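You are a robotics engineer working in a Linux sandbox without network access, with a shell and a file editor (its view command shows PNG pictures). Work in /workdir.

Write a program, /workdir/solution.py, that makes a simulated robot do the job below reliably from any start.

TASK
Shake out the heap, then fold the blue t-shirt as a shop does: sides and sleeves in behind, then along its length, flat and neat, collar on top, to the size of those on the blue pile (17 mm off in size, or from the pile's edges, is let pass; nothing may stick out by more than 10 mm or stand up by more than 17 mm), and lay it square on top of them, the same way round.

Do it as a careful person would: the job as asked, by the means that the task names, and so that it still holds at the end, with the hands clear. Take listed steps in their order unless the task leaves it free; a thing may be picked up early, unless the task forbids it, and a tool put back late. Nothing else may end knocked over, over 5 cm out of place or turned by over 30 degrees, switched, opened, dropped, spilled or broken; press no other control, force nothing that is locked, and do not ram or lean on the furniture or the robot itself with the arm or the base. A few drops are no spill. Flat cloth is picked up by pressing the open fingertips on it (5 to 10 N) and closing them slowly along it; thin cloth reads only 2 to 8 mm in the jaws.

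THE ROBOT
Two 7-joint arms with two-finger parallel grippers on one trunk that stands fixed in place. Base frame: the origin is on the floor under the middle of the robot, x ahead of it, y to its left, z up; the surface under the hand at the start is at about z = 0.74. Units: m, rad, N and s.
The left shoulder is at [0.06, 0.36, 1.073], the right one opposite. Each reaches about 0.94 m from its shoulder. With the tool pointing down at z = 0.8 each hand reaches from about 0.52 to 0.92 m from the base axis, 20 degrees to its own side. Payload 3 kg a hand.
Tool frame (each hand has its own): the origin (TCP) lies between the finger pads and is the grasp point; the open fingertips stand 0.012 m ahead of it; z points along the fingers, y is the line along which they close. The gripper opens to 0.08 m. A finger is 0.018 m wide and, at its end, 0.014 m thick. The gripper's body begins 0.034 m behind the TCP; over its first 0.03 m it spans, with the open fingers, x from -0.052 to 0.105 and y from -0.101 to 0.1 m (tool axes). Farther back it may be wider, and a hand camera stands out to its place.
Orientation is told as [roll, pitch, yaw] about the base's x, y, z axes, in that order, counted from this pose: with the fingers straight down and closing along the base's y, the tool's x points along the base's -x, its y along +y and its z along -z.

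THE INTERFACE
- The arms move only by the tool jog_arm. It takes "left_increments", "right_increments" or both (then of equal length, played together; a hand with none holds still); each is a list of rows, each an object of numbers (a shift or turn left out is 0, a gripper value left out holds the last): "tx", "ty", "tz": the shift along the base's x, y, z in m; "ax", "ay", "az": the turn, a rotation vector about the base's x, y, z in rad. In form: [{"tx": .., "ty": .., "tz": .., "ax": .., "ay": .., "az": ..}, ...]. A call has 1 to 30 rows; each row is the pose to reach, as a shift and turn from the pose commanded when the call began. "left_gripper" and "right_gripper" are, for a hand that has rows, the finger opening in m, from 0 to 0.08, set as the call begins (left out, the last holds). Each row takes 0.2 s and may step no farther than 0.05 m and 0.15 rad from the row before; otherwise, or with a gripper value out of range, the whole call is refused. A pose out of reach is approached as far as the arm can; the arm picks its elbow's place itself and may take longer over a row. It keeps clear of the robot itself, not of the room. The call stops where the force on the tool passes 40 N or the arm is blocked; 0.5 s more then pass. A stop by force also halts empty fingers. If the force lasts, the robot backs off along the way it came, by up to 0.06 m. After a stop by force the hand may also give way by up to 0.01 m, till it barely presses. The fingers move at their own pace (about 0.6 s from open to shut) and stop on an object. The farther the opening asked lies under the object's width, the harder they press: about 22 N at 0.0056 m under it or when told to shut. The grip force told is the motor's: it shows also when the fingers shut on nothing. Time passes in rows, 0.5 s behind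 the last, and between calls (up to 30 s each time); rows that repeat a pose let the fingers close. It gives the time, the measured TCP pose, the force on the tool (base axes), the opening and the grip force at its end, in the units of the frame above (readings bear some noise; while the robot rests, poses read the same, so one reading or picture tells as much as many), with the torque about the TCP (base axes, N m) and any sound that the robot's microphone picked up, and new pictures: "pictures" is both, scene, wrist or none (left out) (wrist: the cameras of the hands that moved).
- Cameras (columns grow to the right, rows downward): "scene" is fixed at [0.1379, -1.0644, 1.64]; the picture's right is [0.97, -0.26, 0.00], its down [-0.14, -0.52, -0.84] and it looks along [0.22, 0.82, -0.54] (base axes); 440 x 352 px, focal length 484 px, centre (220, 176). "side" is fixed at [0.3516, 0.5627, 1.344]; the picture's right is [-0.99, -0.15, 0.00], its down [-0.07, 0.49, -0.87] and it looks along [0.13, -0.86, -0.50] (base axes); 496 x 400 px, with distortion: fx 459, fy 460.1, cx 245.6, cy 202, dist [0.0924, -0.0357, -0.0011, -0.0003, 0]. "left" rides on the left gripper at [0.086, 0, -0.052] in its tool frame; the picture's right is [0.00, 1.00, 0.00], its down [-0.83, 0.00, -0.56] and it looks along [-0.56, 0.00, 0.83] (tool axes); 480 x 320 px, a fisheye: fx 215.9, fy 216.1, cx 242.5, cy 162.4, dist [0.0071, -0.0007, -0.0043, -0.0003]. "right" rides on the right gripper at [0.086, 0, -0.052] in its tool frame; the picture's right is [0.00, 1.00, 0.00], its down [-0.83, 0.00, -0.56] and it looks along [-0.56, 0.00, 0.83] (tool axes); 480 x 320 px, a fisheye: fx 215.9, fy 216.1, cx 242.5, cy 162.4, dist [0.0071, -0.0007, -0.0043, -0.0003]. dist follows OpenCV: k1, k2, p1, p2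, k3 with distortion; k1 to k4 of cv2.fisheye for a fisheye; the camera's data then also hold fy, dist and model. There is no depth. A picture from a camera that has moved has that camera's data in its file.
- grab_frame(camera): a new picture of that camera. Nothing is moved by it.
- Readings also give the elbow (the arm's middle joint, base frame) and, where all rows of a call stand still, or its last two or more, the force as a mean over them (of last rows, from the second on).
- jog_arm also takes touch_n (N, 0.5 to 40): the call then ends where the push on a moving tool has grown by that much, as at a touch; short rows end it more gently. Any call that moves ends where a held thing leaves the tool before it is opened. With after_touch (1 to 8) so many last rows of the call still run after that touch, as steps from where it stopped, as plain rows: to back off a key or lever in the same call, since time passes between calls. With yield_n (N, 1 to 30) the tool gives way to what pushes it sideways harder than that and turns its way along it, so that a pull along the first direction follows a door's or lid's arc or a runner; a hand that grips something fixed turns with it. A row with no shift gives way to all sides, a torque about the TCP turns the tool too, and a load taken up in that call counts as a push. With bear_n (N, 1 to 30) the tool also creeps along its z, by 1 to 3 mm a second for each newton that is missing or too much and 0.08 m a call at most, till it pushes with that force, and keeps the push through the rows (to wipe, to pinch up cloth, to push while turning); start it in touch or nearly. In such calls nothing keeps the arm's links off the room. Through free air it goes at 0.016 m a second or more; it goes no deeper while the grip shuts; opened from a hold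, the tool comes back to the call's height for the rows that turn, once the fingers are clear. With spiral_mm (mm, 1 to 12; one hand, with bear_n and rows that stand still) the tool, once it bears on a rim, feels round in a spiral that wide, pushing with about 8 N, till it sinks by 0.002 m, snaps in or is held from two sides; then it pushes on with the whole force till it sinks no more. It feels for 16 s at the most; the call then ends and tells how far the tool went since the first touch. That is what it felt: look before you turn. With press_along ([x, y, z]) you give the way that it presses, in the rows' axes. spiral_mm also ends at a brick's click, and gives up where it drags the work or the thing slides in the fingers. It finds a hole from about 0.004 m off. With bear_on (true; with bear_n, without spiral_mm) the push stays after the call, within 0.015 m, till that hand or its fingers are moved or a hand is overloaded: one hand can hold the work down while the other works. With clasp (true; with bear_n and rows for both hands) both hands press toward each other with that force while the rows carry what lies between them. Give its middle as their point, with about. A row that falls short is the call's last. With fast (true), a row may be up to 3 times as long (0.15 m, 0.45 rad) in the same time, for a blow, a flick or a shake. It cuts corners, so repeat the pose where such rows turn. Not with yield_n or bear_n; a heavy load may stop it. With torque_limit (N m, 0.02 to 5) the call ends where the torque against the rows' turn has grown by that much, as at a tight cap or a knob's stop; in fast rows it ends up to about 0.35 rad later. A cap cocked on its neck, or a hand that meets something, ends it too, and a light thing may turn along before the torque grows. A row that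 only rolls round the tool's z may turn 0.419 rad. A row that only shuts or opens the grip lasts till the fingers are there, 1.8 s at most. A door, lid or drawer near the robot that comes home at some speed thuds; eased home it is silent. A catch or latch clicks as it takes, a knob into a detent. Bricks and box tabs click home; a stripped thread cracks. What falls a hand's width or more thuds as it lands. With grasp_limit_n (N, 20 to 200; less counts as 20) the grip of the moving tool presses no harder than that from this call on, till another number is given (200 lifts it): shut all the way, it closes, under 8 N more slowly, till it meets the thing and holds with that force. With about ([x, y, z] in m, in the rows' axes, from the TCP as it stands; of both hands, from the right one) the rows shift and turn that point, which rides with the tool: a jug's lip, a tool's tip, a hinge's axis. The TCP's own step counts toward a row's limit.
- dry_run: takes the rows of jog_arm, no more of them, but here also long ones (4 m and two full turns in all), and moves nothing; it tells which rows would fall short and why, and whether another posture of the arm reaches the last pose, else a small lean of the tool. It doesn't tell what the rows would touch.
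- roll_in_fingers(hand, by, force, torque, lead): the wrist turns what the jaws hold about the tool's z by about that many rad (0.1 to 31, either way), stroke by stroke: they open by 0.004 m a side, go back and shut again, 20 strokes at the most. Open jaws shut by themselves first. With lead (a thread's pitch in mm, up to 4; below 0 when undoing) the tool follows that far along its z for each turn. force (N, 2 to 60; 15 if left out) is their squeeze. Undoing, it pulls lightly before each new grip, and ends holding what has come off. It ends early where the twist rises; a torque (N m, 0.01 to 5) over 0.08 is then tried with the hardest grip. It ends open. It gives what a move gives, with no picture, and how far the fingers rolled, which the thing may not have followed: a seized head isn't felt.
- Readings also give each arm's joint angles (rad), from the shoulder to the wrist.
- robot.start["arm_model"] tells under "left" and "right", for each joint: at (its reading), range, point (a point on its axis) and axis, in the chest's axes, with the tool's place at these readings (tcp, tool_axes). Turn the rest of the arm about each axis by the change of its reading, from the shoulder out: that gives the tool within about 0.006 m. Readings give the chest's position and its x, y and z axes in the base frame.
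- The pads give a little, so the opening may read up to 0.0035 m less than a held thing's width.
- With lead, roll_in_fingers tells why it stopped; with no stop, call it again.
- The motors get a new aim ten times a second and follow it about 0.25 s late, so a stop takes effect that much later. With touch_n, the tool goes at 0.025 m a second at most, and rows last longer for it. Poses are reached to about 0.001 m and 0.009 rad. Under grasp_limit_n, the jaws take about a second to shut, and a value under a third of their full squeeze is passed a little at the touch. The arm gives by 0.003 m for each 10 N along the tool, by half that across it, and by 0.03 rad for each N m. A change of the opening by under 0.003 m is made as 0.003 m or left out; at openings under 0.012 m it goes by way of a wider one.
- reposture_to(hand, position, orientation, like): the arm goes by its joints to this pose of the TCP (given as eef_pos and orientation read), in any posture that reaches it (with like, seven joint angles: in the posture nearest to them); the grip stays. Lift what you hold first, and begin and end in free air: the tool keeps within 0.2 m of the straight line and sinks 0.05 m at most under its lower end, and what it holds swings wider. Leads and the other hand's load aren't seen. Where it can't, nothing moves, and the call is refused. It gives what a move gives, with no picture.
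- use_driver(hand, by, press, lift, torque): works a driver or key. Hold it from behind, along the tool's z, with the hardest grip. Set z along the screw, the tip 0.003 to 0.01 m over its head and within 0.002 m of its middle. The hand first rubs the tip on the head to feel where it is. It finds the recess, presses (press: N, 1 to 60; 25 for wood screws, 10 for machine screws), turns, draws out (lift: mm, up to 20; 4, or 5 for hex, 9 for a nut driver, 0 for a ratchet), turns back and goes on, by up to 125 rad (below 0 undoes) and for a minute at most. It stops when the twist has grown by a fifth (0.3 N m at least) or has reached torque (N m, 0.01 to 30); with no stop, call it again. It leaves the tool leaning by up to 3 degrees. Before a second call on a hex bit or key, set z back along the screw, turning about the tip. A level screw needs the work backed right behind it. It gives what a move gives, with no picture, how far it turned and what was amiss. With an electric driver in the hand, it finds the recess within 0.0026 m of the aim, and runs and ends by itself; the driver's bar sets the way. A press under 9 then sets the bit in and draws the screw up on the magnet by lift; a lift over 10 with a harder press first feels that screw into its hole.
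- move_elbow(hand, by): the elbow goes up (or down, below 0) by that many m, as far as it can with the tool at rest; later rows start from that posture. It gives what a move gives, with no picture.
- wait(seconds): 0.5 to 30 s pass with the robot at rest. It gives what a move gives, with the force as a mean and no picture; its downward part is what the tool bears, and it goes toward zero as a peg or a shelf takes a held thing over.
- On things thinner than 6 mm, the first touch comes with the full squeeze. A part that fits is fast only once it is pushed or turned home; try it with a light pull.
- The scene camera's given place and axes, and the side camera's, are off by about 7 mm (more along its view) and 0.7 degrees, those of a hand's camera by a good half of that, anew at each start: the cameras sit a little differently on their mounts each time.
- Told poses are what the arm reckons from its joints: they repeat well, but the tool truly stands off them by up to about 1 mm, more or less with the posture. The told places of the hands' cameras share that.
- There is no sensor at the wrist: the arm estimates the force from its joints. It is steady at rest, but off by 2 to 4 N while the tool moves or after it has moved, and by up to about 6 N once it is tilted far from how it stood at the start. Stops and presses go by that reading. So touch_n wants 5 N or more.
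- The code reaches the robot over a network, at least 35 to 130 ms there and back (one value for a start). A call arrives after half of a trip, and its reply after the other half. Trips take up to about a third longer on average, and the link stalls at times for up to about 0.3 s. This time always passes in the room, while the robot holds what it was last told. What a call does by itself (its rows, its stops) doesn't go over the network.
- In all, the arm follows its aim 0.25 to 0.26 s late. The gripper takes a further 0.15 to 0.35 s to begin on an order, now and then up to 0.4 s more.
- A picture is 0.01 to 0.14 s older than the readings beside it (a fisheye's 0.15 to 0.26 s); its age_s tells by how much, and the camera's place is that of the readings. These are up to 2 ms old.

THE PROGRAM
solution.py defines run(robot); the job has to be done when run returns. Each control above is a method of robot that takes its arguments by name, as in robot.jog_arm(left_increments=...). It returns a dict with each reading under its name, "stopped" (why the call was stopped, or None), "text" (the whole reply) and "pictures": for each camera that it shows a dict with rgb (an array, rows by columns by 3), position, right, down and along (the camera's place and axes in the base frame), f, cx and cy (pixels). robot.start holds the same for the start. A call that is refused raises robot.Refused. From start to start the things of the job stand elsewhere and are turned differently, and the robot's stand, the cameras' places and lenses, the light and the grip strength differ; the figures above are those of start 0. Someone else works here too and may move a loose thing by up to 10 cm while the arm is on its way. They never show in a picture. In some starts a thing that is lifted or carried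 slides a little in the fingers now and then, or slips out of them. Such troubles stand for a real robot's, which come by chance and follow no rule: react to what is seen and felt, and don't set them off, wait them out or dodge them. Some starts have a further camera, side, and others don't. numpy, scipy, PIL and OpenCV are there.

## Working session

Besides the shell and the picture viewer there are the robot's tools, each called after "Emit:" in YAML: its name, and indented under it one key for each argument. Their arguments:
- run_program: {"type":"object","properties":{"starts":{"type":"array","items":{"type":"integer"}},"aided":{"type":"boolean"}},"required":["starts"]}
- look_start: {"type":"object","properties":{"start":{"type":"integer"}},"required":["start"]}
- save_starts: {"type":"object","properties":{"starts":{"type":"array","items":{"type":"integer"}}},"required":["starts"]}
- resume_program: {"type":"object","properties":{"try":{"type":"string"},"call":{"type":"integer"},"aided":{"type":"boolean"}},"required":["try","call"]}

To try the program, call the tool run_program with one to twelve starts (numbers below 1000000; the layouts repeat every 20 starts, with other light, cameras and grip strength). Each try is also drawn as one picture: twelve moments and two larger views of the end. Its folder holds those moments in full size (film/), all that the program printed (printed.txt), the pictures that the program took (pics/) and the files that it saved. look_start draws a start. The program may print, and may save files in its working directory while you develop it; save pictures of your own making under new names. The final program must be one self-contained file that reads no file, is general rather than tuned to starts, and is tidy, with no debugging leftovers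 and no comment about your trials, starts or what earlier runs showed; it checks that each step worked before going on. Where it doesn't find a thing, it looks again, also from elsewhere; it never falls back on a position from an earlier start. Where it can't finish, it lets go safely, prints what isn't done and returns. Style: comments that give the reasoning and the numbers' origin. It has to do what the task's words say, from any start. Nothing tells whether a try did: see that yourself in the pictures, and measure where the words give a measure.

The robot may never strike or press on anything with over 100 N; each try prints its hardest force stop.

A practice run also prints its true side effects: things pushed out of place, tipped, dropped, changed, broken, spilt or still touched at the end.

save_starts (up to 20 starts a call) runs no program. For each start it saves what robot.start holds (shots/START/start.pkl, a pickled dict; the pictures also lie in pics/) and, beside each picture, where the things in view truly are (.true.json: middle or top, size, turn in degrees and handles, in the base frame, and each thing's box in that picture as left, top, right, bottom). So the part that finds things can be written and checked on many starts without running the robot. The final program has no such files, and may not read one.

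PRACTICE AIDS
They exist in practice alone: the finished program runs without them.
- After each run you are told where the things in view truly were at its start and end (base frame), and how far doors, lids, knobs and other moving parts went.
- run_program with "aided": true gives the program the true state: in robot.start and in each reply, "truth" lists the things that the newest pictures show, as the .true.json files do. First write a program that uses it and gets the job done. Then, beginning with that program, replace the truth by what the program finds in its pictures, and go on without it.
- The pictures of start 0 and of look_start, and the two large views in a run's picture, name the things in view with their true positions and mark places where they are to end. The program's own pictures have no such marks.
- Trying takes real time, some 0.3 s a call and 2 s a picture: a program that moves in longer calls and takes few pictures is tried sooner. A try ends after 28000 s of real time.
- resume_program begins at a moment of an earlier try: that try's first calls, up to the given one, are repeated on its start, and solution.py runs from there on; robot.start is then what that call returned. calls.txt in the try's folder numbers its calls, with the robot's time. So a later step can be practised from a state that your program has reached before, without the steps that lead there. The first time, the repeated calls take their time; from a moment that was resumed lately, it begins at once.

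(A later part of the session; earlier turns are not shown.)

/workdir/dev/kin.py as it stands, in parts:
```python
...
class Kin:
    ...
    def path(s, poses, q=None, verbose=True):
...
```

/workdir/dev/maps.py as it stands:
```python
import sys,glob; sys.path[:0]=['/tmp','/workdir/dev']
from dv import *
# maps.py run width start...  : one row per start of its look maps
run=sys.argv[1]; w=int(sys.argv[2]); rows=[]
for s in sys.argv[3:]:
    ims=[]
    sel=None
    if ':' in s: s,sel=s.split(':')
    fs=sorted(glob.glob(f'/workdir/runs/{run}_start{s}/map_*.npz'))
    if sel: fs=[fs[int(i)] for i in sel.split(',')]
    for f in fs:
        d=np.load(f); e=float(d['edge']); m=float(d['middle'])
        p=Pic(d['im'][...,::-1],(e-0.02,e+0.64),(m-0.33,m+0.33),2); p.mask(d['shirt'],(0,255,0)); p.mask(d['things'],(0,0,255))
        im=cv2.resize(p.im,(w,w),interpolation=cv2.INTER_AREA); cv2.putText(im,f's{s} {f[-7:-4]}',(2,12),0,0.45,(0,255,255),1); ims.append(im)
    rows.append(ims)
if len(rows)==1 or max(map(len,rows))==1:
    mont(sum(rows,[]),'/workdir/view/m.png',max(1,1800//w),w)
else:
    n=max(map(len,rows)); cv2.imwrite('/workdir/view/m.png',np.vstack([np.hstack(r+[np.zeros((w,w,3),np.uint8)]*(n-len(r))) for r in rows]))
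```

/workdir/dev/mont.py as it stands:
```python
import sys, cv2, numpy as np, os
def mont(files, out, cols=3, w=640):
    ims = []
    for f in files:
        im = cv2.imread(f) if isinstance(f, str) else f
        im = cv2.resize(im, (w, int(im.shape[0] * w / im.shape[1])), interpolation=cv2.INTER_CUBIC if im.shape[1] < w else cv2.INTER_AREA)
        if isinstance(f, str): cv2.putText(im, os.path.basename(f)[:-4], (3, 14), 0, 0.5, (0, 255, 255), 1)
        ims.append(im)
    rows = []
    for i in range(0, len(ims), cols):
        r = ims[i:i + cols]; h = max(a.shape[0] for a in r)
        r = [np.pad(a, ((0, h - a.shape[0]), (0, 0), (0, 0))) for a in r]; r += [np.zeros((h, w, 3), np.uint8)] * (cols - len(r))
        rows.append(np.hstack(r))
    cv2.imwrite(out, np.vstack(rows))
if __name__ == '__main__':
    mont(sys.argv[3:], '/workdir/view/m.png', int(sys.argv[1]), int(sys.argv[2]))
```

View /workdir/view/m.png

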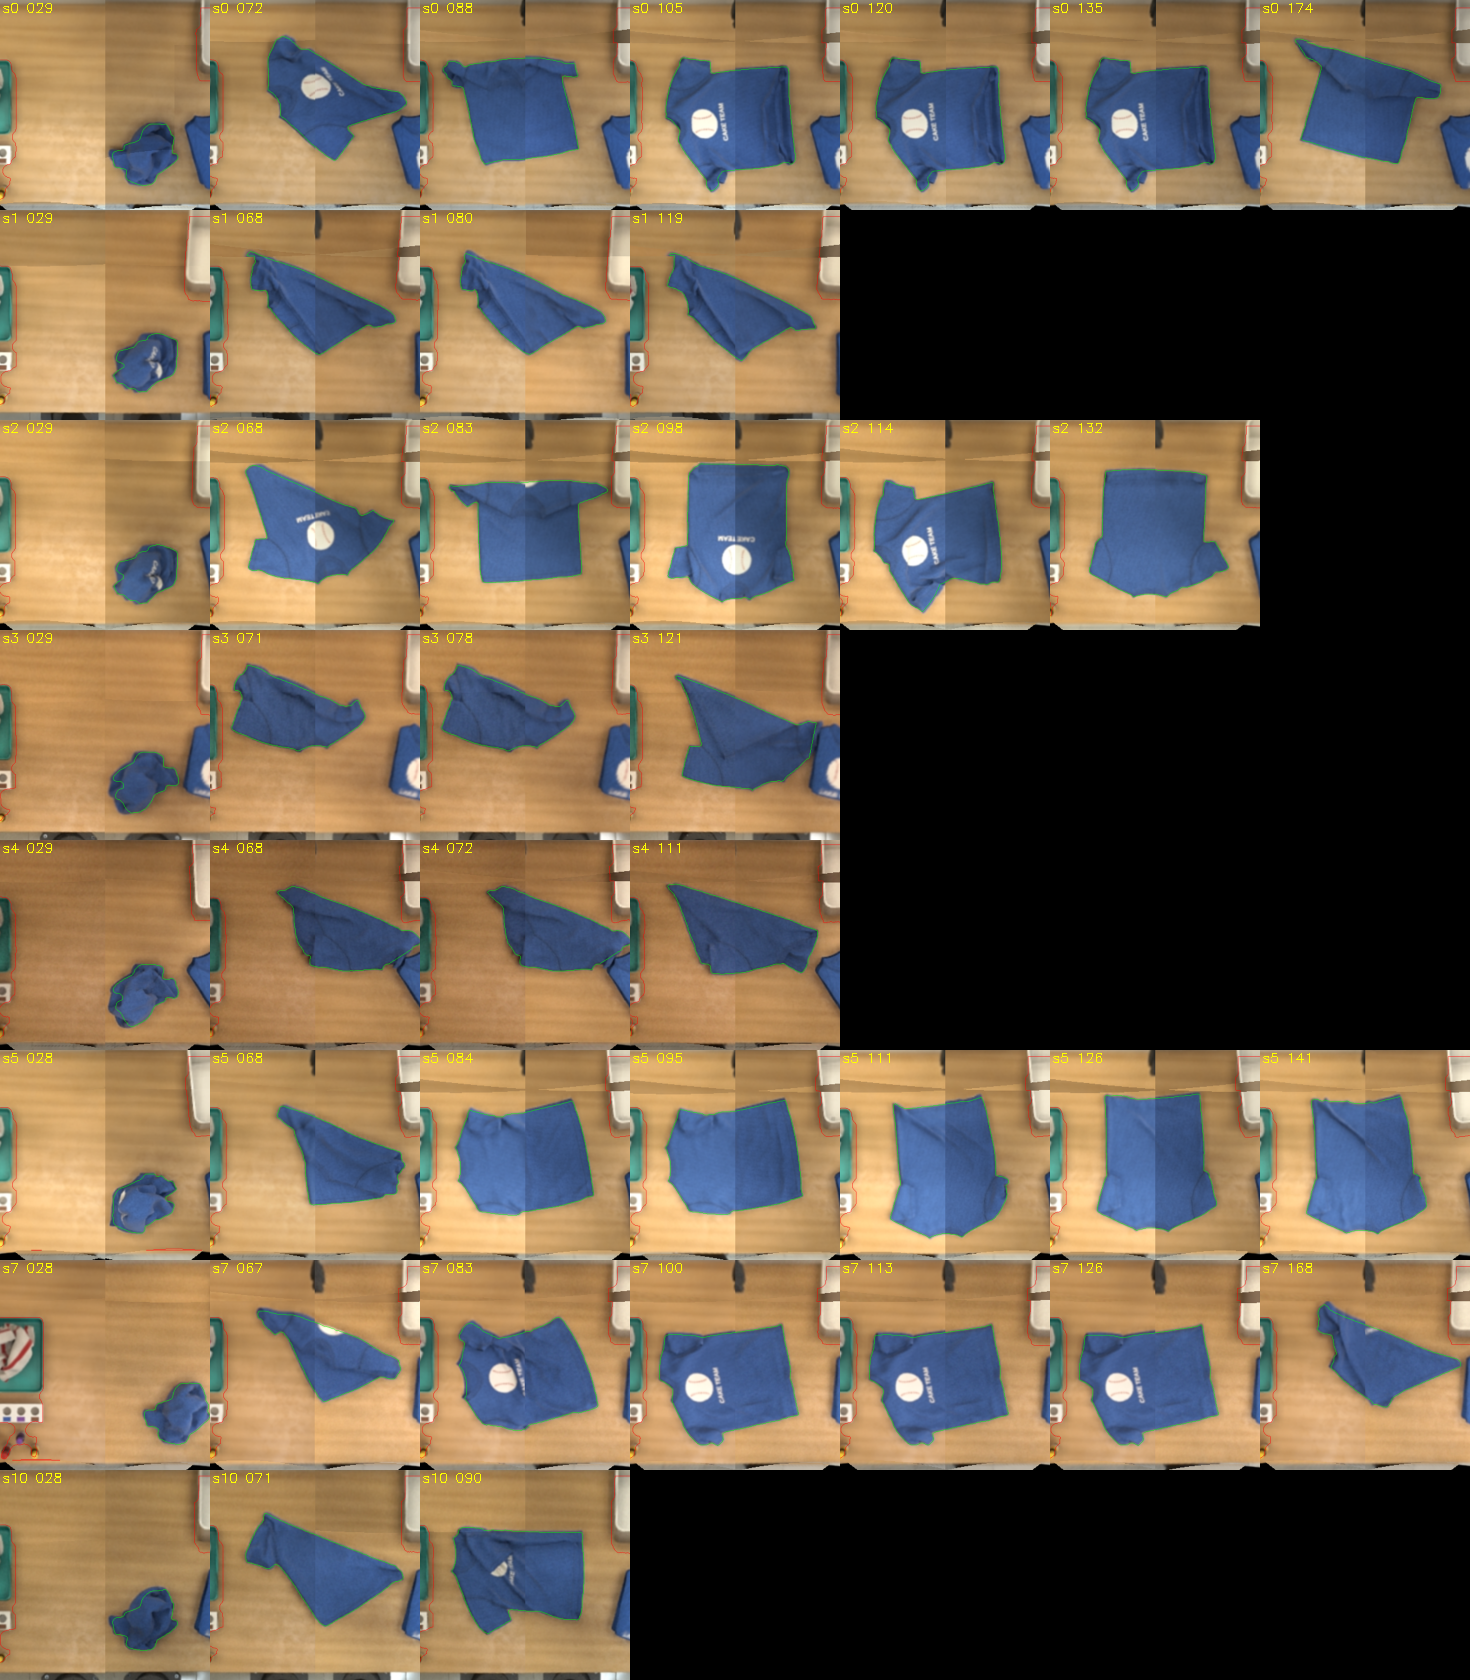

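```bash
cd /workdir && for s in 0 1 2 3 4 5 7 10; do grep -E '^\[' runs/020_start$s/log.txt | grep real= | tail -1 | grep -oE 't=[0-9.]+ real=[0-9]+'; done; ls -la --time-style=full-iso runs/020_start*/log.txt | cut -c30-; sh() { awk -v a=$2 -v b=$3 '/^\[/{n=substr($1,2)+0} n>=a&&n<=b' runs/020_start$1/log.txt | grep -v TRUTH | sed -e 's/ real=[0-9]*//' | cut -c1-${4:-330}; }; sh 0 106 114; echo; sh 7 101 106; echo; sh 10 95 102
```

```text
t=296.7 real=2467
t=203.4 real=2126
t=239.1 real=2053
t=207.9 real=1907
t=196.6 real=1834
t=241.9 real=1909
t=323.4 real=2579
t=175.7 real=1527
1 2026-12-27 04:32:09.988683647 +0000 runs/020_start0/log.txt
7 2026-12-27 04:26:28.192698997 +0000 runs/020_start1/log.txt
6 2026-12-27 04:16:26.812726004 +0000 runs/020_start10/log.txt
4 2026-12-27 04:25:15.976702240 +0000 runs/020_start2/log.txt
2 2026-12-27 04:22:50.028708794 +0000 runs/020_start3/log.txt
8 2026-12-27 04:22:24.696709932 +0000 runs/020_start4/log.txt
2 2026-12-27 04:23:35.984706730 +0000 runs/020_start5/log.txt
5 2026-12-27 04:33:59.724678719 +0000 runs/020_start7/log.txt
[106] go<pinch<pinch_both  t=173.3 L[0.447, -0.032, 0.989, 0.061, -0.085, -0.003] w=0.0345 F=[0.3, -0.9, -0.3] R[0.647, -0.136, 0.988, 2.344, -0.083, -0.002] w=0.0345 F=[-0.9, 1.7, -1.5] 
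      Q [0.52, 0.138, 0.264, 2.112, 0.031, 0.955, 0.822] [0.091, 0.377, 0.3, 1.778, -0.093, 1.08, -1.922]
[107] go<pinch<pinch_both  t=174.9 L[0.432, -0.066, 0.971, 0.065, -0.061, 0.003] w=0.0345 F=[-0.3, -0.4, -0.4] R[0.657, -0.129, 0.969, 2.638, -0.051, 0.002] w=0.0345 F=[0.2, 0.4, -0.8] 
      TEXT ['left hand out of reach, approached as far as the arm can: row 1 (row 1: the arm would meet the other arm; short by 0.004 m and 0.0 rad)']
      Q [0.565, 0.199, 0.284, 2.086, -0.014, 0.909, 0.92] [0.065, 0.421, 0.337, 1.778, -0.134, 1.016, -2.187]
[108] go<pinch<pinch_both  t=176.7 L[0.45, 0.42, 1.08, 0.061, -0.061, -0.006] w=0.0345 F=[1.3, -0.7, -0.3] 
      Q [0.101, -0.454, -0.23, 2.485, -0.11, 1.164, 0.003] [0.065, 0.421, 0.337, 1.777, -0.134, 1.016, -2.187]
[109] go<pinch<pinch_both  t=178.4 R[0.45, -0.42, 1.08, 2.638, -0.051, 0.002] w=0.0345 F=[-0.2, -0.1, -0.8] 
      Q [0.099, -0.452, -0.225, 2.484, -0.117, 1.164, 0.012] [-0.19, -0.445, 0.038, 2.491, 0.01, 1.145, -2.8]
[110] straighten_elbow<go<pinch reposture_to t=179.9 L[0.45, 0.42, 1.08, 0.063, -0.063, 0.001] w=0.0345 F=[-0.6, 0.2, -0.8] 
      Q [-0.346, -0.447, 0.18, 2.485, 0.072, 1.161, -0.152] [-0.19, -0.447, 0.038, 2.492, 0.009, 1.148, -2.798]
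[111] straighten_elbow<go<pinch reposture_to t=181.7 R[0.45, -0.419, 1.08, 2.638, -0.053, -0.003] w=0.0345 F=[1.5, 1.2, -2.1] 
      Q [-0.344, -0.447, 0.18, 2.484, 0.07, 1.161, -0.15] [0.51, -0.543, -0.592, 2.48, -0.318, 1.199, -2.515]
[112] go<pinch<pinch_both  t=183.9 L[0.45, 0.42, 1.08, 0.009, -0.009, -0.0] w=0.0345 F=[0.2, -0.3, -1.6] R[0.45, -0.42, 1.079, 0.283, -0.002, 0.001] w=0.0345 F=[-1.7, 0.2, -1.8] 
      Q [-0.328, -0.476, 0.162, 2.522, 0.08, 1.1, -0.213] [0.044, -0.485, -0.182, 2.529, -0.094, 1.094, -0.356]
[113] go<pinch<pinch_both  t=186.2 L[0.419, 0.062, 0.985, 0.049, 0.005, 0.004] w=0.0345 F=[0.1, 0.8, -1.3] R[0.594, -0.228, 0.985, 2.066, 0.002, -0.004] w=0.0345 F=[0.0, -0.6, -0.9] 
      Q [-0.096, -0.176, 0.787, 2.456, 0.162, 0.817, 0.623] [0.353, 0.11, -0.11, 2.166, 0.009, 0.864, -1.831]
[114] go<pinch<pinch_both  t=187.5 L[0.405, -0.094, 0.942, 0.075, -0.002, -0.0] w=0.0345 F=[-0.9, 0.1, -1.4] R[0.678, -0.119, 0.93, 3.222, -0.002, 0.002] w=0.0345 F=[-3.2, -0.6, -1.2] 
      TEXT ['left hand out of reach, approached as far as the arm can: row 4 (row 4: the arm would meet the other arm; short by 0.049 m and 0.0 rad)']
      Q [0.115, 0.337, 0.831, 2.114, -0.335, 0.826, 1.225] [0.295, 0.501, 0.087, 1.74, -0.049, 0.902, -2.82]
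!!! lay_by_hem at call 114: the left arm fell short
>>> let_go at call 114 t=187.5

[101] go<pinch<pinch_both  t=185.0 L[0.472, -0.082, 1.01, 0.114, -0.116, -0.001] w=0.0349 F=[-0.9, -0.3, 0.3] R[0.641, -0.208, 1.002, 2.22, -0.1, 0.001] w=0.0346 F=[-0.8, 0.4, 1.3] 
      TEXT ['left hand out of reach, approached as far as the arm can: row 8 (row 8: the arm would meet the other arm; short by 0.018 m and 0.017 rad)']
      Q [0.946, 0.271, -0.161, 1.861, 0.141, 1.098, 0.834] [-0.63, 0.461, 0.991, 1.855, -0.384, 1.15, -1.712]
[102] go<pinch<pinch_both  t=187.5 L[0.45, 0.42, 1.079, 0.112, -0.116, -0.001] w=0.0349 F=[-0.9, -0.8, -0.2] 
      Q [0.52, -0.494, -0.599, 2.436, -0.284, 1.257, 0.215] [-0.632, 0.457, 0.991, 1.859, -0.382, 1.147, -1.707]
[103] go<pinch<pinch_both  t=189.1 R[0.45, -0.42, 1.08, 2.22, -0.1, 0.004] w=0.0346 F=[1.2, -0.2, 0.7] 
      Q [0.52, -0.494, -0.599, 2.436, -0.283, 1.257, 0.213] [-0.915, -0.545, 0.686, 2.443, 0.323, 1.255, -2.662]
[104] straighten_elbow<go<pinch reposture_to t=191.8 L[0.451, 0.42, 1.08, 0.11, -0.114, -0.001] w=0.0349 F=[-0.4, -1.6, 1.1] 
      Q [-0.257, -0.407, 0.103, 2.445, 0.024, 1.213, -0.063] [-0.915, -0.543, 0.688, 2.442, 0.321, 1.257, -2.658]
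[105] straighten_elbow<go<pinch reposture_to t=195.1 R[0.45, -0.42, 1.079, 2.222, -0.104, 0.004] w=0.0346 F=[2.6, 1.1, -0.2] 
      Q [-0.257, -0.407, 0.103, 2.445, 0.024, 1.213, -0.061] [0.543, -0.511, -0.621, 2.443, -0.3, 1.25, -2.108]
[106] go<pinch<pinch_both  t=201.8 L[0.424, -0.112, 0.957, 0.152, -0.004, -0.001] w=0.0349 F=[-0.9, -0.4, 0.4] R[0.641, -0.221, 0.956, 2.773, 0.001, 0.002] w=0.0346 F=[0.7, 1.5, -1.2] 
      TEXT ['left hand out of reach, approached as far as the arm can: row 18 (row 18: the arm would meet the other arm; short by 0.011 m and 0.0 rad)']
      Q [0.234, 0.356, 0.719, 2.009, -0.298, 0.883, 1.265] [-0.784, 0.578, 1.121, 1.977, -0.627, 0.988, -2.129]
!!! lay_by_hem at call 106: the left arm fell short
>>> let_go at call 106 t=201.8

[95] straighten_elbow<go<pinch reposture_to t=162.8 R[0.45, -0.419, 1.082, -0.899, -0.0, -0.004] w=0.0355 F=[-0.8, 0.0, -1.2] 
      Q [-0.946, -0.639, 0.71, 2.51, 0.433, 1.18, -0.545] [-0.742, -0.559, 0.538, 2.515, 0.298, 1.136, 0.496]
[96] go<pinch<pinch_both  t=166.1 L[0.532, -0.106, 0.933, -0.037, -0.004, 0.004] w=0.0348 F=[-0.8, 0.5, -1.9] R[0.783, -0.129, 0.929, -1.082, -0.003, -0.004] w=0.0355 F=[-0.4, 0.9, -1.3] 
      TEXT ['left hand out of reach, approached as far as the arm can: row 10 (row 10: the arm would meet the other arm; short by 0.013 m and 0.0 rad)']
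      Q [-1.52, -0.824, 2.089, 1.688, 0.785, 1.119, 0.297] [-0.11, 0.955, 0.689, 1.155, -0.586, 1.225, 1.642]
[97] pinch<pinch_both<lay_by_hem  t=167.7 L[0.534, -0.12, 0.759, -0.038, 0.001, -0.002] w=0.035 F=[-0.1, -0.7, -0.6] R[0.784, -0.129, 0.76, -1.093, 0.003, 0.005] w=0.0355 F=[-0.4, 1.2, 0.6] 
      Q [-1.66, -1.112, 2.304, 1.59, 0.998, 0.916, 0.232] [-0.052, 1.213, 0.588, 1.107, -0.663, 0.997, 1.669]
[98] pinch<pinch_both<lay_by_hem  t=168.7 L[0.535, -0.121, 0.754, -0.037, 0.005, -0.002] w=0.035 F=[-2.0, 0.3, 4.0] R[0.784, -0.129, 0.756, -1.093, 0.003, 0.004] w=0.0355 F=[0.6, 0.7, 3.1] 
      Q [-1.662, -1.122, 2.307, 1.585, 1.004, 0.909, 0.232] [-0.049, 1.222, 0.585, 1.1, -0.663, 0.993, 1.669]
[99] pinch<pinch_both<lay_by_hem  t=172.2 L[0.536, -0.121, 0.754, -0.035, 0.007, -0.007] w=0.0023 F=[-0.3, 2.1, 7.0] R[0.785, -0.129, 0.756, -1.096, 0.01, 0.005] w=0.0035 F=[-0.2, 2.1, 6.4] 
      Q [-1.663, -1.121, 2.309, 1.585, 1.011, 0.904, 0.229] [-0.049, 1.218, 0.579, 1.107, -0.661, 0.983, 1.672]
[100] carry<hang<lay_by_hem  t=173.7 L[0.535, -0.121, 0.778, -0.035, 0.004, -0.005] w=0.0023 F=[-0.3, -1.0, -1.8] R[0.784, -0.129, 0.792, -1.096, -0.002, 0.004] w=0.0034 F=[0.3, 1.1, 0.5] 
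      TEXT ['left hand out of reach, approached as far as the arm can: row 1 (row 1: the arm would meet the other arm; short by 0.015 m and 0.0 rad)']
      Q [-1.845, -0.922, 2.56, 1.639, 0.67, 0.784, 0.375] [-0.066, 1.15, 0.6, 1.14, -0.639, 1.031, 1.669]
!!! lay_by_hem at call 100: the left arm fell short
>>> let_go at call 100 t=173.7
[101] let_go  t=174.9 L[0.535, -0.121, 0.778, -0.035, 0.004, -0.005] w=0.0404 F=[-0.3, -1.1, -1.7] R[0.784, -0.129, 0.792, -1.096, -0.002, 0.004] w=0.0404 F=[0.6, 0.8, 0.1] 
      Q [-1.845, -0.922, 2.56, 1.639, 0.67, 0.784, 0.375] [-0.066, 1.15, 0.6, 1.14, -0.639, 1.031, 1.669]
[102] rise<let_go  t=175.7 L[0.535, -0.12, 0.811, -0.035, 0.004, -0.005] w=0.0404 F=[0.1, -0.3, -2.2] R[0.783, -0.13, 0.859, -1.096, -0.004, 0.004] w=0.0404 F=[2.0, 0.2, -0.8] 
      TEXT ['left hand out of reach, approached as far as the arm can: row 1 (row 1: the arm would meet the other arm; short by 0.042 m and 0.0 rad)']
      Q [-1.78, -0.88, 2.477, 1.662, 0.693, 0.843, 0.361] [-0.094, 1.035, 0.637, 1.183, -0.604, 1.11, 1.662]
!!! let_go at call 102: the left arm fell short
```

```bash
cd /workdir && sh() { awk -v a=$2 -v b=$3 '/^\[/{n=substr($1,2)+0} n>=a&&n<=b' runs/020_start$1/log.txt | grep -v -e TRUTH -e '  Q' | sed -e 's/ real=[0-9]*//' | cut -c1-${4:-300}; }; sh 5 85 89; sh 5 96 108; sh 1 69 72; python3 dev/maps.py 020 450 5:4,5,6 2:3,4,5 0:3,2,1
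```

```text
[85] go<pinch<pinch_both  t=145.4 L[0.688, -0.019, 0.973, -2.341, 0.081, -0.092] w=0.0352 F=[-0.9, 1.0, 0.0] R[0.468, -0.156, 0.973, 0.17, -0.06, -0.001] w=0.0347 F=[0.7, -0.3, -0.5] 
[86] go<pinch<pinch_both  t=147.3 L[0.721, -0.091, 0.93, -2.92, 0.171, -0.118] w=0.0352 F=[-0.8, -0.3, 0.1] R[0.446, -0.152, 0.93, 0.22, -0.003, 0.001] w=0.0347 F=[0.4, 0.1, -0.7] 
[87] pinch<pinch_both<lay_by_hem  t=148.8 L[0.72, -0.092, 0.76, -2.931, 0.17, -0.12] w=0.035 F=[-0.7, 1.8, 15.0] R[0.446, -0.152, 0.76, 0.22, 0.002, 0.002] w=0.0347 F=[0.8, 0.6, -0.3] 
[88] pinch<pinch_both<lay_by_hem  t=149.8 L[0.72, -0.092, 0.76, -2.93, 0.17, -0.118] w=0.0352 F=[-1.4, 1.0, 6.2] R[0.446, -0.152, 0.755, 0.218, 0.003, 0.004] w=0.0345 F=[-0.3, -0.1, 3.1] 
[89] pinch<pinch_both<lay_by_hem  t=151.8 L[0.72, -0.092, 0.757, -2.93, 0.172, -0.117] w=0.0 F=[-2.3, 1.2, 5.8] R[0.446, -0.151, 0.755, 0.22, -0.002, -0.0] w=0.0028 F=[0.6, 0.9, 7.5] 
!!! lay_by_hem at call 89: the left hand has no cloth in it
>>> let_go at call 89 t=151.8
[96] go<pinch<pinch_both  t=162.3 L[0.66, 0.042, 1.013, -2.307, 0.006, -0.09] w=0.0354 F=[-0.4, 0.5, 0.2] R[0.488, -0.158, 1.013, 0.104, -0.12, 0.001] w=0.0354 F=[1.7, -0.1, 0.0] 
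[97] go<pinch<pinch_both  t=164.1 L[0.722, -0.1, 0.93, -3.752, 0.205, -0.148] w=0.0354 F=[0.0, 0.3, 0.2] R[0.444, -0.15, 0.93, 0.18, -0.004, 0.001] w=0.0354 F=[1.2, -0.5, -0.2] 
[98] pinch<pinch_both<lay_by_hem  t=165.6 L[0.723, -0.101, 0.761, -3.75, 0.212, -0.142] w=0.0354 F=[-1.8, 0.4, 1.4] R[0.444, -0.15, 0.759, 0.18, 0.002, 0.0] w=0.0354 F=[0.0, -0.6, 1.5] 
[99] pinch<pinch_both<lay_by_hem  t=166.6 L[0.724, -0.1, 0.757, -3.75, 0.21, -0.141] w=0.0354 F=[-1.9, 0.6, 3.9] R[0.444, -0.15, 0.755, 0.18, 0.003, 0.003] w=0.0354 F=[0.0, -0.3, 2.7] 
[100] pinch<pinch_both<lay_by_hem  t=168.3 L[0.725, -0.101, 0.756, -3.752, 0.211, -0.148] w=0.0032 F=[-2.9, 0.4, 6.2] R[0.444, -0.15, 0.756, 0.18, 0.006, 0.004] w=0.003 F=[0.4, 0.6, 6.3] 
[101] carry<hang<lay_by_hem  t=172.9 L[0.413, 0.194, 1.216, -2.351, -0.008, 0.003] w=0.003 F=[-1.1, -0.5, 0.0] R[0.413, -0.093, 1.217, 1.57, 0.003, -0.005] w=0.0028 F=[0.0, 0.1, -0.6] 
[102] shake<hang<lay_by_hem  t=175.0 L[0.414, 0.193, 1.216, -2.351, -0.008, 0.002] w=0.003 F=[-0.7, 0.1, -0.7] R[0.413, -0.093, 1.217, 1.578, 0.005, -0.004] w=0.0028 F=[-0.1, 0.9, 0.0] 
>>> stretch at call 102 t=175.0
[103] carry<stretch<lay_by_hem  t=176.1 L[0.414, 0.204, 1.217, -2.351, 0.001, -0.004] w=0.003 F=[-0.3, -3.0, -0.4] R[0.414, -0.104, 1.217, 1.578, -0.002, 0.004] w=0.0028 F=[0.4, 3.9, -0.3] 
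    -> 0.30190025982450874
>>> site at call 103 t=176.1
    -> {'origin': array([0.719, 0.05 ]), 'along': array([-1.,  0.]), 'across': array([-0., -1.])}
[104] carry<lay<lay_by_hem  t=177.2 L[0.315, 0.202, 1.159, -2.351, 0.0, -0.003] w=0.003 F=[0.5, -1.9, 0.3] R[0.315, -0.102, 1.159, 1.576, 0.003, 0.0] w=0.0028 F=[1.3, 1.8, -0.9] 
[105] carry<lay<lay_by_hem  t=181.0 L[0.708, 0.2, 0.806, -2.356, 0.005, 0.005] w=0.003 F=[-0.8, -1.1, 0.7] R[0.709, -0.1, 0.808, 1.578, 0.007, 0.002] w=0.0028 F=[-0.5, 2.4, -0.1] 
[106] release<lay<lay_by_hem  t=182.2 L[0.708, 0.201, 0.806, -2.356, 0.005, 0.008] w=0.0299 F=[-1.1, 0.7, 1.0] R[0.708, -0.101, 0.806, 1.578, 0.0, -0.007] w=0.0299 F=[1.0, 0.8, -0.4] 
[107] release<lay<lay_by_hem  t=183.7 L[0.728, 0.201, 0.875, -2.356, 0.002, 0.008] w=0.0299 F=[0.1, -0.5, -1.5] R[0.728, -0.101, 0.875, 1.578, 0.0, -0.007] w=0.0299 F=[0.8, 0.0, -0.5] 
[108] rise<go<look  t=184.5 L[0.728, 0.201, 0.93, -2.354, 0.002, 0.008] w=0.0299 F=[0.7, 1.3, -1.0] R[0.728, -0.101, 0.929, 1.576, -0.002, -0.009] w=0.0299 F=[1.1, -0.1, -1.9] 
[69] go<pinch<pinch_both  t=110.8 L[0.804, 0.254, 0.93, -2.541, -0.006, 0.0] w=0.0348 F=[-2.0, 0.0, 0.0] R[0.505, 0.048, 0.93, 0.606, -0.001, 0.002] w=0.0351 F=[1.5, -0.4, 0.4] 
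[70] pinch<pinch_both<lay_by_cuffs  t=113.2 L[0.805, 0.256, 0.759, -2.538, -0.001, -0.003] w=0.0348 F=[-1.3, -1.3, 1.0] R[0.505, 0.048, 0.76, 0.604, 0.003, -0.004] w=0.0351 F=[1.9, -0.5, -0.9] 
[71] pinch<pinch_both<lay_by_cuffs  t=114.2 L[0.805, 0.256, 0.754, -2.54, -0.001, -0.003] w=0.0348 F=[-1.3, 0.2, 0.5] R[0.505, 0.049, 0.756, 0.604, 0.007, -0.006] w=0.0351 F=[0.4, -1.0, 5.3] 
[72] pinch<pinch_both<lay_by_cuffs  t=115.5 L[0.805, 0.256, 0.753, -2.538, 0.007, -0.005] w=0.0 F=[-5.0, 1.3, 4.7] R[0.505, 0.048, 0.757, 0.602, 0.008, -0.003] w=0.0046 F=[2.5, -0.5, 6.0] 
!!! lay_by_cuffs at call 72: the left hand has no cloth in it
>>> let_go at call 72 t=115.5
```

View /workdir/view/m.png

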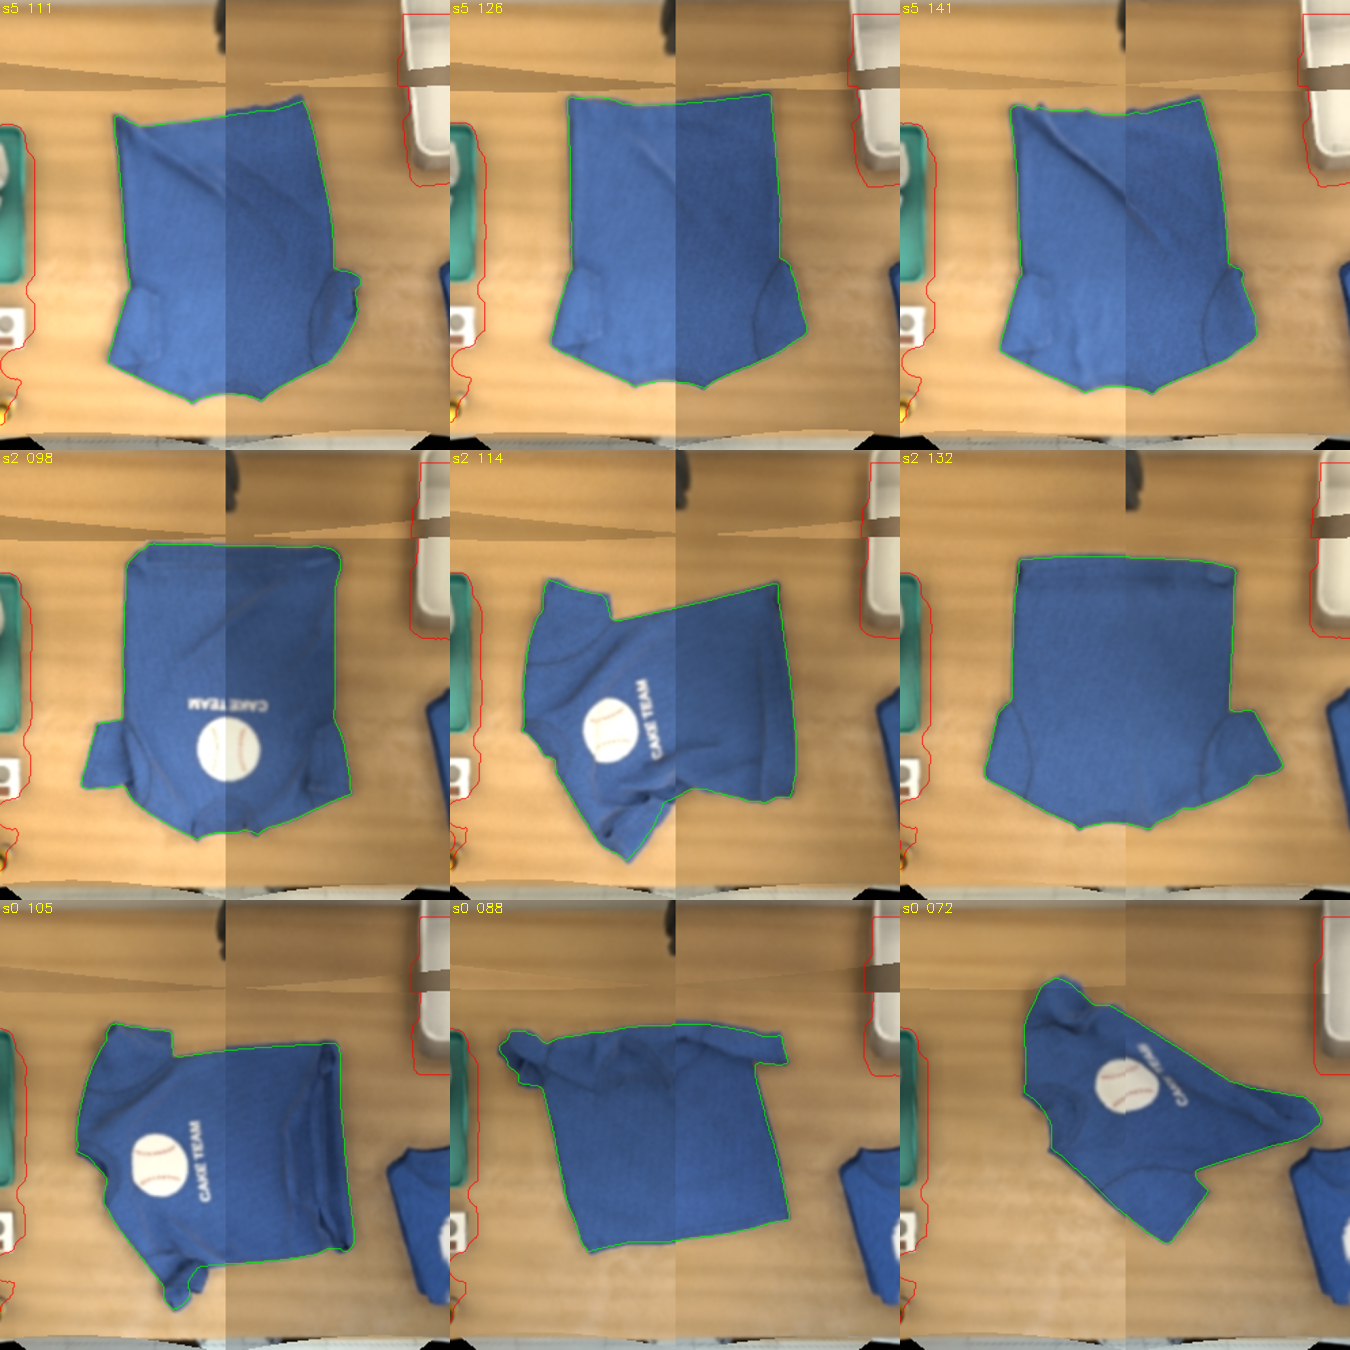

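```bash
cd /workdir && cat dev/e15.py dev/e14.py dev/e13.py; sed -n '/def fold_len/,$p' dev/lib1.py | head -90; ls runs/018*/pics runs/017*/pics runs/016*/pics | grep png | tr '\n' ' '
```

```text
def run(robot):
    b = Bot(robot); H = np.pi / 2
    C = np.array([0.438, -0.314]); a = np.radians(15); V = np.array([np.cos(a), np.sin(a)])
    sweep(b, np.r_[-0.035 * V, 0], lift=0.0)
    b.snap('left', 'right')
    b.move(left=b.pos('left') + [0.03, 0.1, 0.1], right=b.pos('right') + [0.05, 0, 0.1])
    pile_views(b, C)
    b.move(left=([0.42, -0.06, 0.80], ori(0, 0, -H)), right=([0.45, -0.45, 1.1], ori()), grip={'left': 0.08})
    b.snap('left')
    b.move(left=([0.42, 0.0, 0.87], frame([0, -1, -0.25], [0, 0, -1]))) if 0 else None
def run(robot):
    b = Bot(robot); H = np.pi / 2
    b.move(left=([0.54, 0.22, 0.95], ori(0, 0, -H)), right=([0.54, -0.05, 0.95], ori(0, 0, H)), step=0.1, turn=0.3, opts=dict(fast=True))
    pinch(b, {'left': ([0.546, 0.163], leaned('left', [0.5, 0.2], -H, 0.1)), 'right': ([0.541, 0.013], leaned('right', [0.5, 0], H, 0.1))}, 0.04, above=0.026, snap=True)
    b.snap('left', 'right')
    w = 0.075; p0 = {h: b.pos(h) for h in SIDE}
    curve(b, lambda h, t: (p0[h] + [0.17 * (1 - np.cos(t * H)), 0, 0.30 * np.sin(t * H)], leaned(h, [0.5, 0], -SIDE[h] * H, 0.1 + 0.15 * t)), 14)
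    b.snap('left', 'right', 'scene')
    C = np.array([0.438, -0.314]); a = np.radians(15); V = np.array([np.cos(a), np.sin(a)]); U = np.array([-V[1], V[0]])
    on = lambda s, c, z: np.r_[C + s * U + c * V, 0.782 + z]
    R = {h: leaned(h, [0.3, 0], a - SIDE[h] * H, 0.25) for h in SIDE}
    b.move(**{h: (on(SIDE[h] * w, 0.135, 0.27), R[h]) for h in SIDE}, step=0.03, hold=5)
    b.snap('left', 'right', 'side')
    b.move(**{h: on(SIDE[h] * w, -0.095, 0.03) for h in SIDE}, step=0.02)
    b.snap('left', 'right', 'side')
    release(b, SIDE, 0.04)
    pile_views(b, C)
def run(robot):
    b = Bot(robot); H = np.pi / 2
    v = unit([-0.999, 0.03]); u = np.array([v[1], -v[0]]); O = np.array([0.289, 0.094]) - 0.42 * v
    at = lambda a, c, z: np.r_[O + a * u + c * v, TABLE + z]
    b.move(left=([0.42, 0.22, 0.95], ori(0, 0, -H)), right=([0.42, -0.05, 0.95], ori(0, 0, H)), step=0.1, turn=0.3, opts=dict(fast=True))
    pinch(b, {'left': (at(0.076, 0.385, 0), -H), 'right': (at(-0.076, 0.385, 0), H)}, 0.04, above=0.024, snap=True)
    b.snap('left', 'right')
    p0 = {h: b.pos(h) for h in SIDE}; ends = {'left': at(0.076, 0.022, 0.04), 'right': at(-0.076, 0.022, 0.04)}
    def f(h, t):
        a = np.pi * t; d = ends[h] - p0[h]
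        p = p0[h] + d * (1 - np.cos(a)) / 2 + [0, 0, 0.6 * np.linalg.norm(d) / 2 * np.sin(a)]
        return p, leaned(h, p, -SIDE[h] * H, 0.2 * min(1, 2 * t))
    for t0 in (0, 1 / 3, 2 / 3):
        curve(b, lambda h, t: f(h, t0 + t / 3), 8); b.snap('left', 'right', 'scene')
    sweep(b, np.r_[-0.025 * v, 0])
    b.move(left=b.pos('left') + [-0.05, 0.05, 0.1], right=b.pos('right') + [-0.05, -0.05, 0.1])
    peek(b, 'right', x=0.6, z=1.1); b.snap('scene')
175_side.png 181_left.png 182_right.png 184_left.png 185_right.png 187_left.png 188_right.png 189_scene.png 191_left.png 192_right.png 193_scene.png 195_left.png 196_right.png 197_scene.png 202_right.png 203_side.png 204_scene.png 207_scene.png 212_left.png 213_right.png 215_left.png 216_right.png 219_left.png 220_right.png 221_scene.png 223_left.png 224_right.png 225_side.png 227_left.png 228_right.png 229_side.png 234_right.png 235_side.png 236_scene.png 231_side.png 235_left.png 236_right.png 239_right.png 240_side.png 241_scene.png 243_left.png 
```

```bash
cd /workdir && python3 - <<'E'
import sys,glob; sys.path.insert(0,'dev')
from mont import mont
a=glob.glob('runs/016*/pics')[0]+'/'; b=glob.glob('runs/017*/pics')[0]+'/'
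mont([a+x+'.png' for x in '175_side 184_left 187_left 191_left 195_left 202_right 203_side'.split()]+[b+x+'.png' for x in '215_left 219_left 225_side 234_right 235_side'.split()],'view/m.png',4,440)
E
grep -h "TRUTH" runs/016*/log.txt | tail -2 | cut -c1-600; grep -h "TRUTH" runs/017*/log.txt | grep -v folded | tail -1 | cut -c1-600
```

```text
   TRUTH {'centre': [0.622, 0.083, 0.755], 'corners': [[0.524, -0.013, 0.761], [0.701, -0.031, 0.748], [0.71, 0.165, 0.759], [0.535, 0.194, 0.76]], 'top_z': 0.801, 'own_corners': [[0.703, -0.001, 0.746], [0.675, 0.105, 0.746], [0.646, 0.148, 0.749], [0.65, 0.035, 0.745]], 'lies_open': 0.28, 'neck': [0.655, 0.086, 0.783]}
   TRUTH {'centre': [0.622, 0.083, 0.755], 'corners': [[0.524, -0.013, 0.761], [0.701, -0.031, 0.748], [0.71, 0.165, 0.759], [0.535, 0.194, 0.76]], 'top_z': 0.801, 'own_corners': [[0.703, -0.001, 0.746], [0.675, 0.105, 0.746], [0.646, 0.148, 0.749], [0.65, 0.035, 0.745]], 'lies_open': 0.28, 'neck': [0.655, 0.086, 0.783]}
   TRUTH {'centre': [0.423, -0.32, 0.794], 'corners': [[0.312, -0.241, 0.789], [0.355, -0.44, 0.796], [0.548, -0.403, 0.797], [0.505, -0.198, 0.79]], 'top_z': 0.817, 'own_corners': [[0.519, -0.358, 0.786], [0.47, -0.264, 0.79], [0.444, -0.255, 0.791], [0.462, -0.35, 0.786]], 'lies_open': 0.31, 'neck': [0.536, -0.298, 0.783]}
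```

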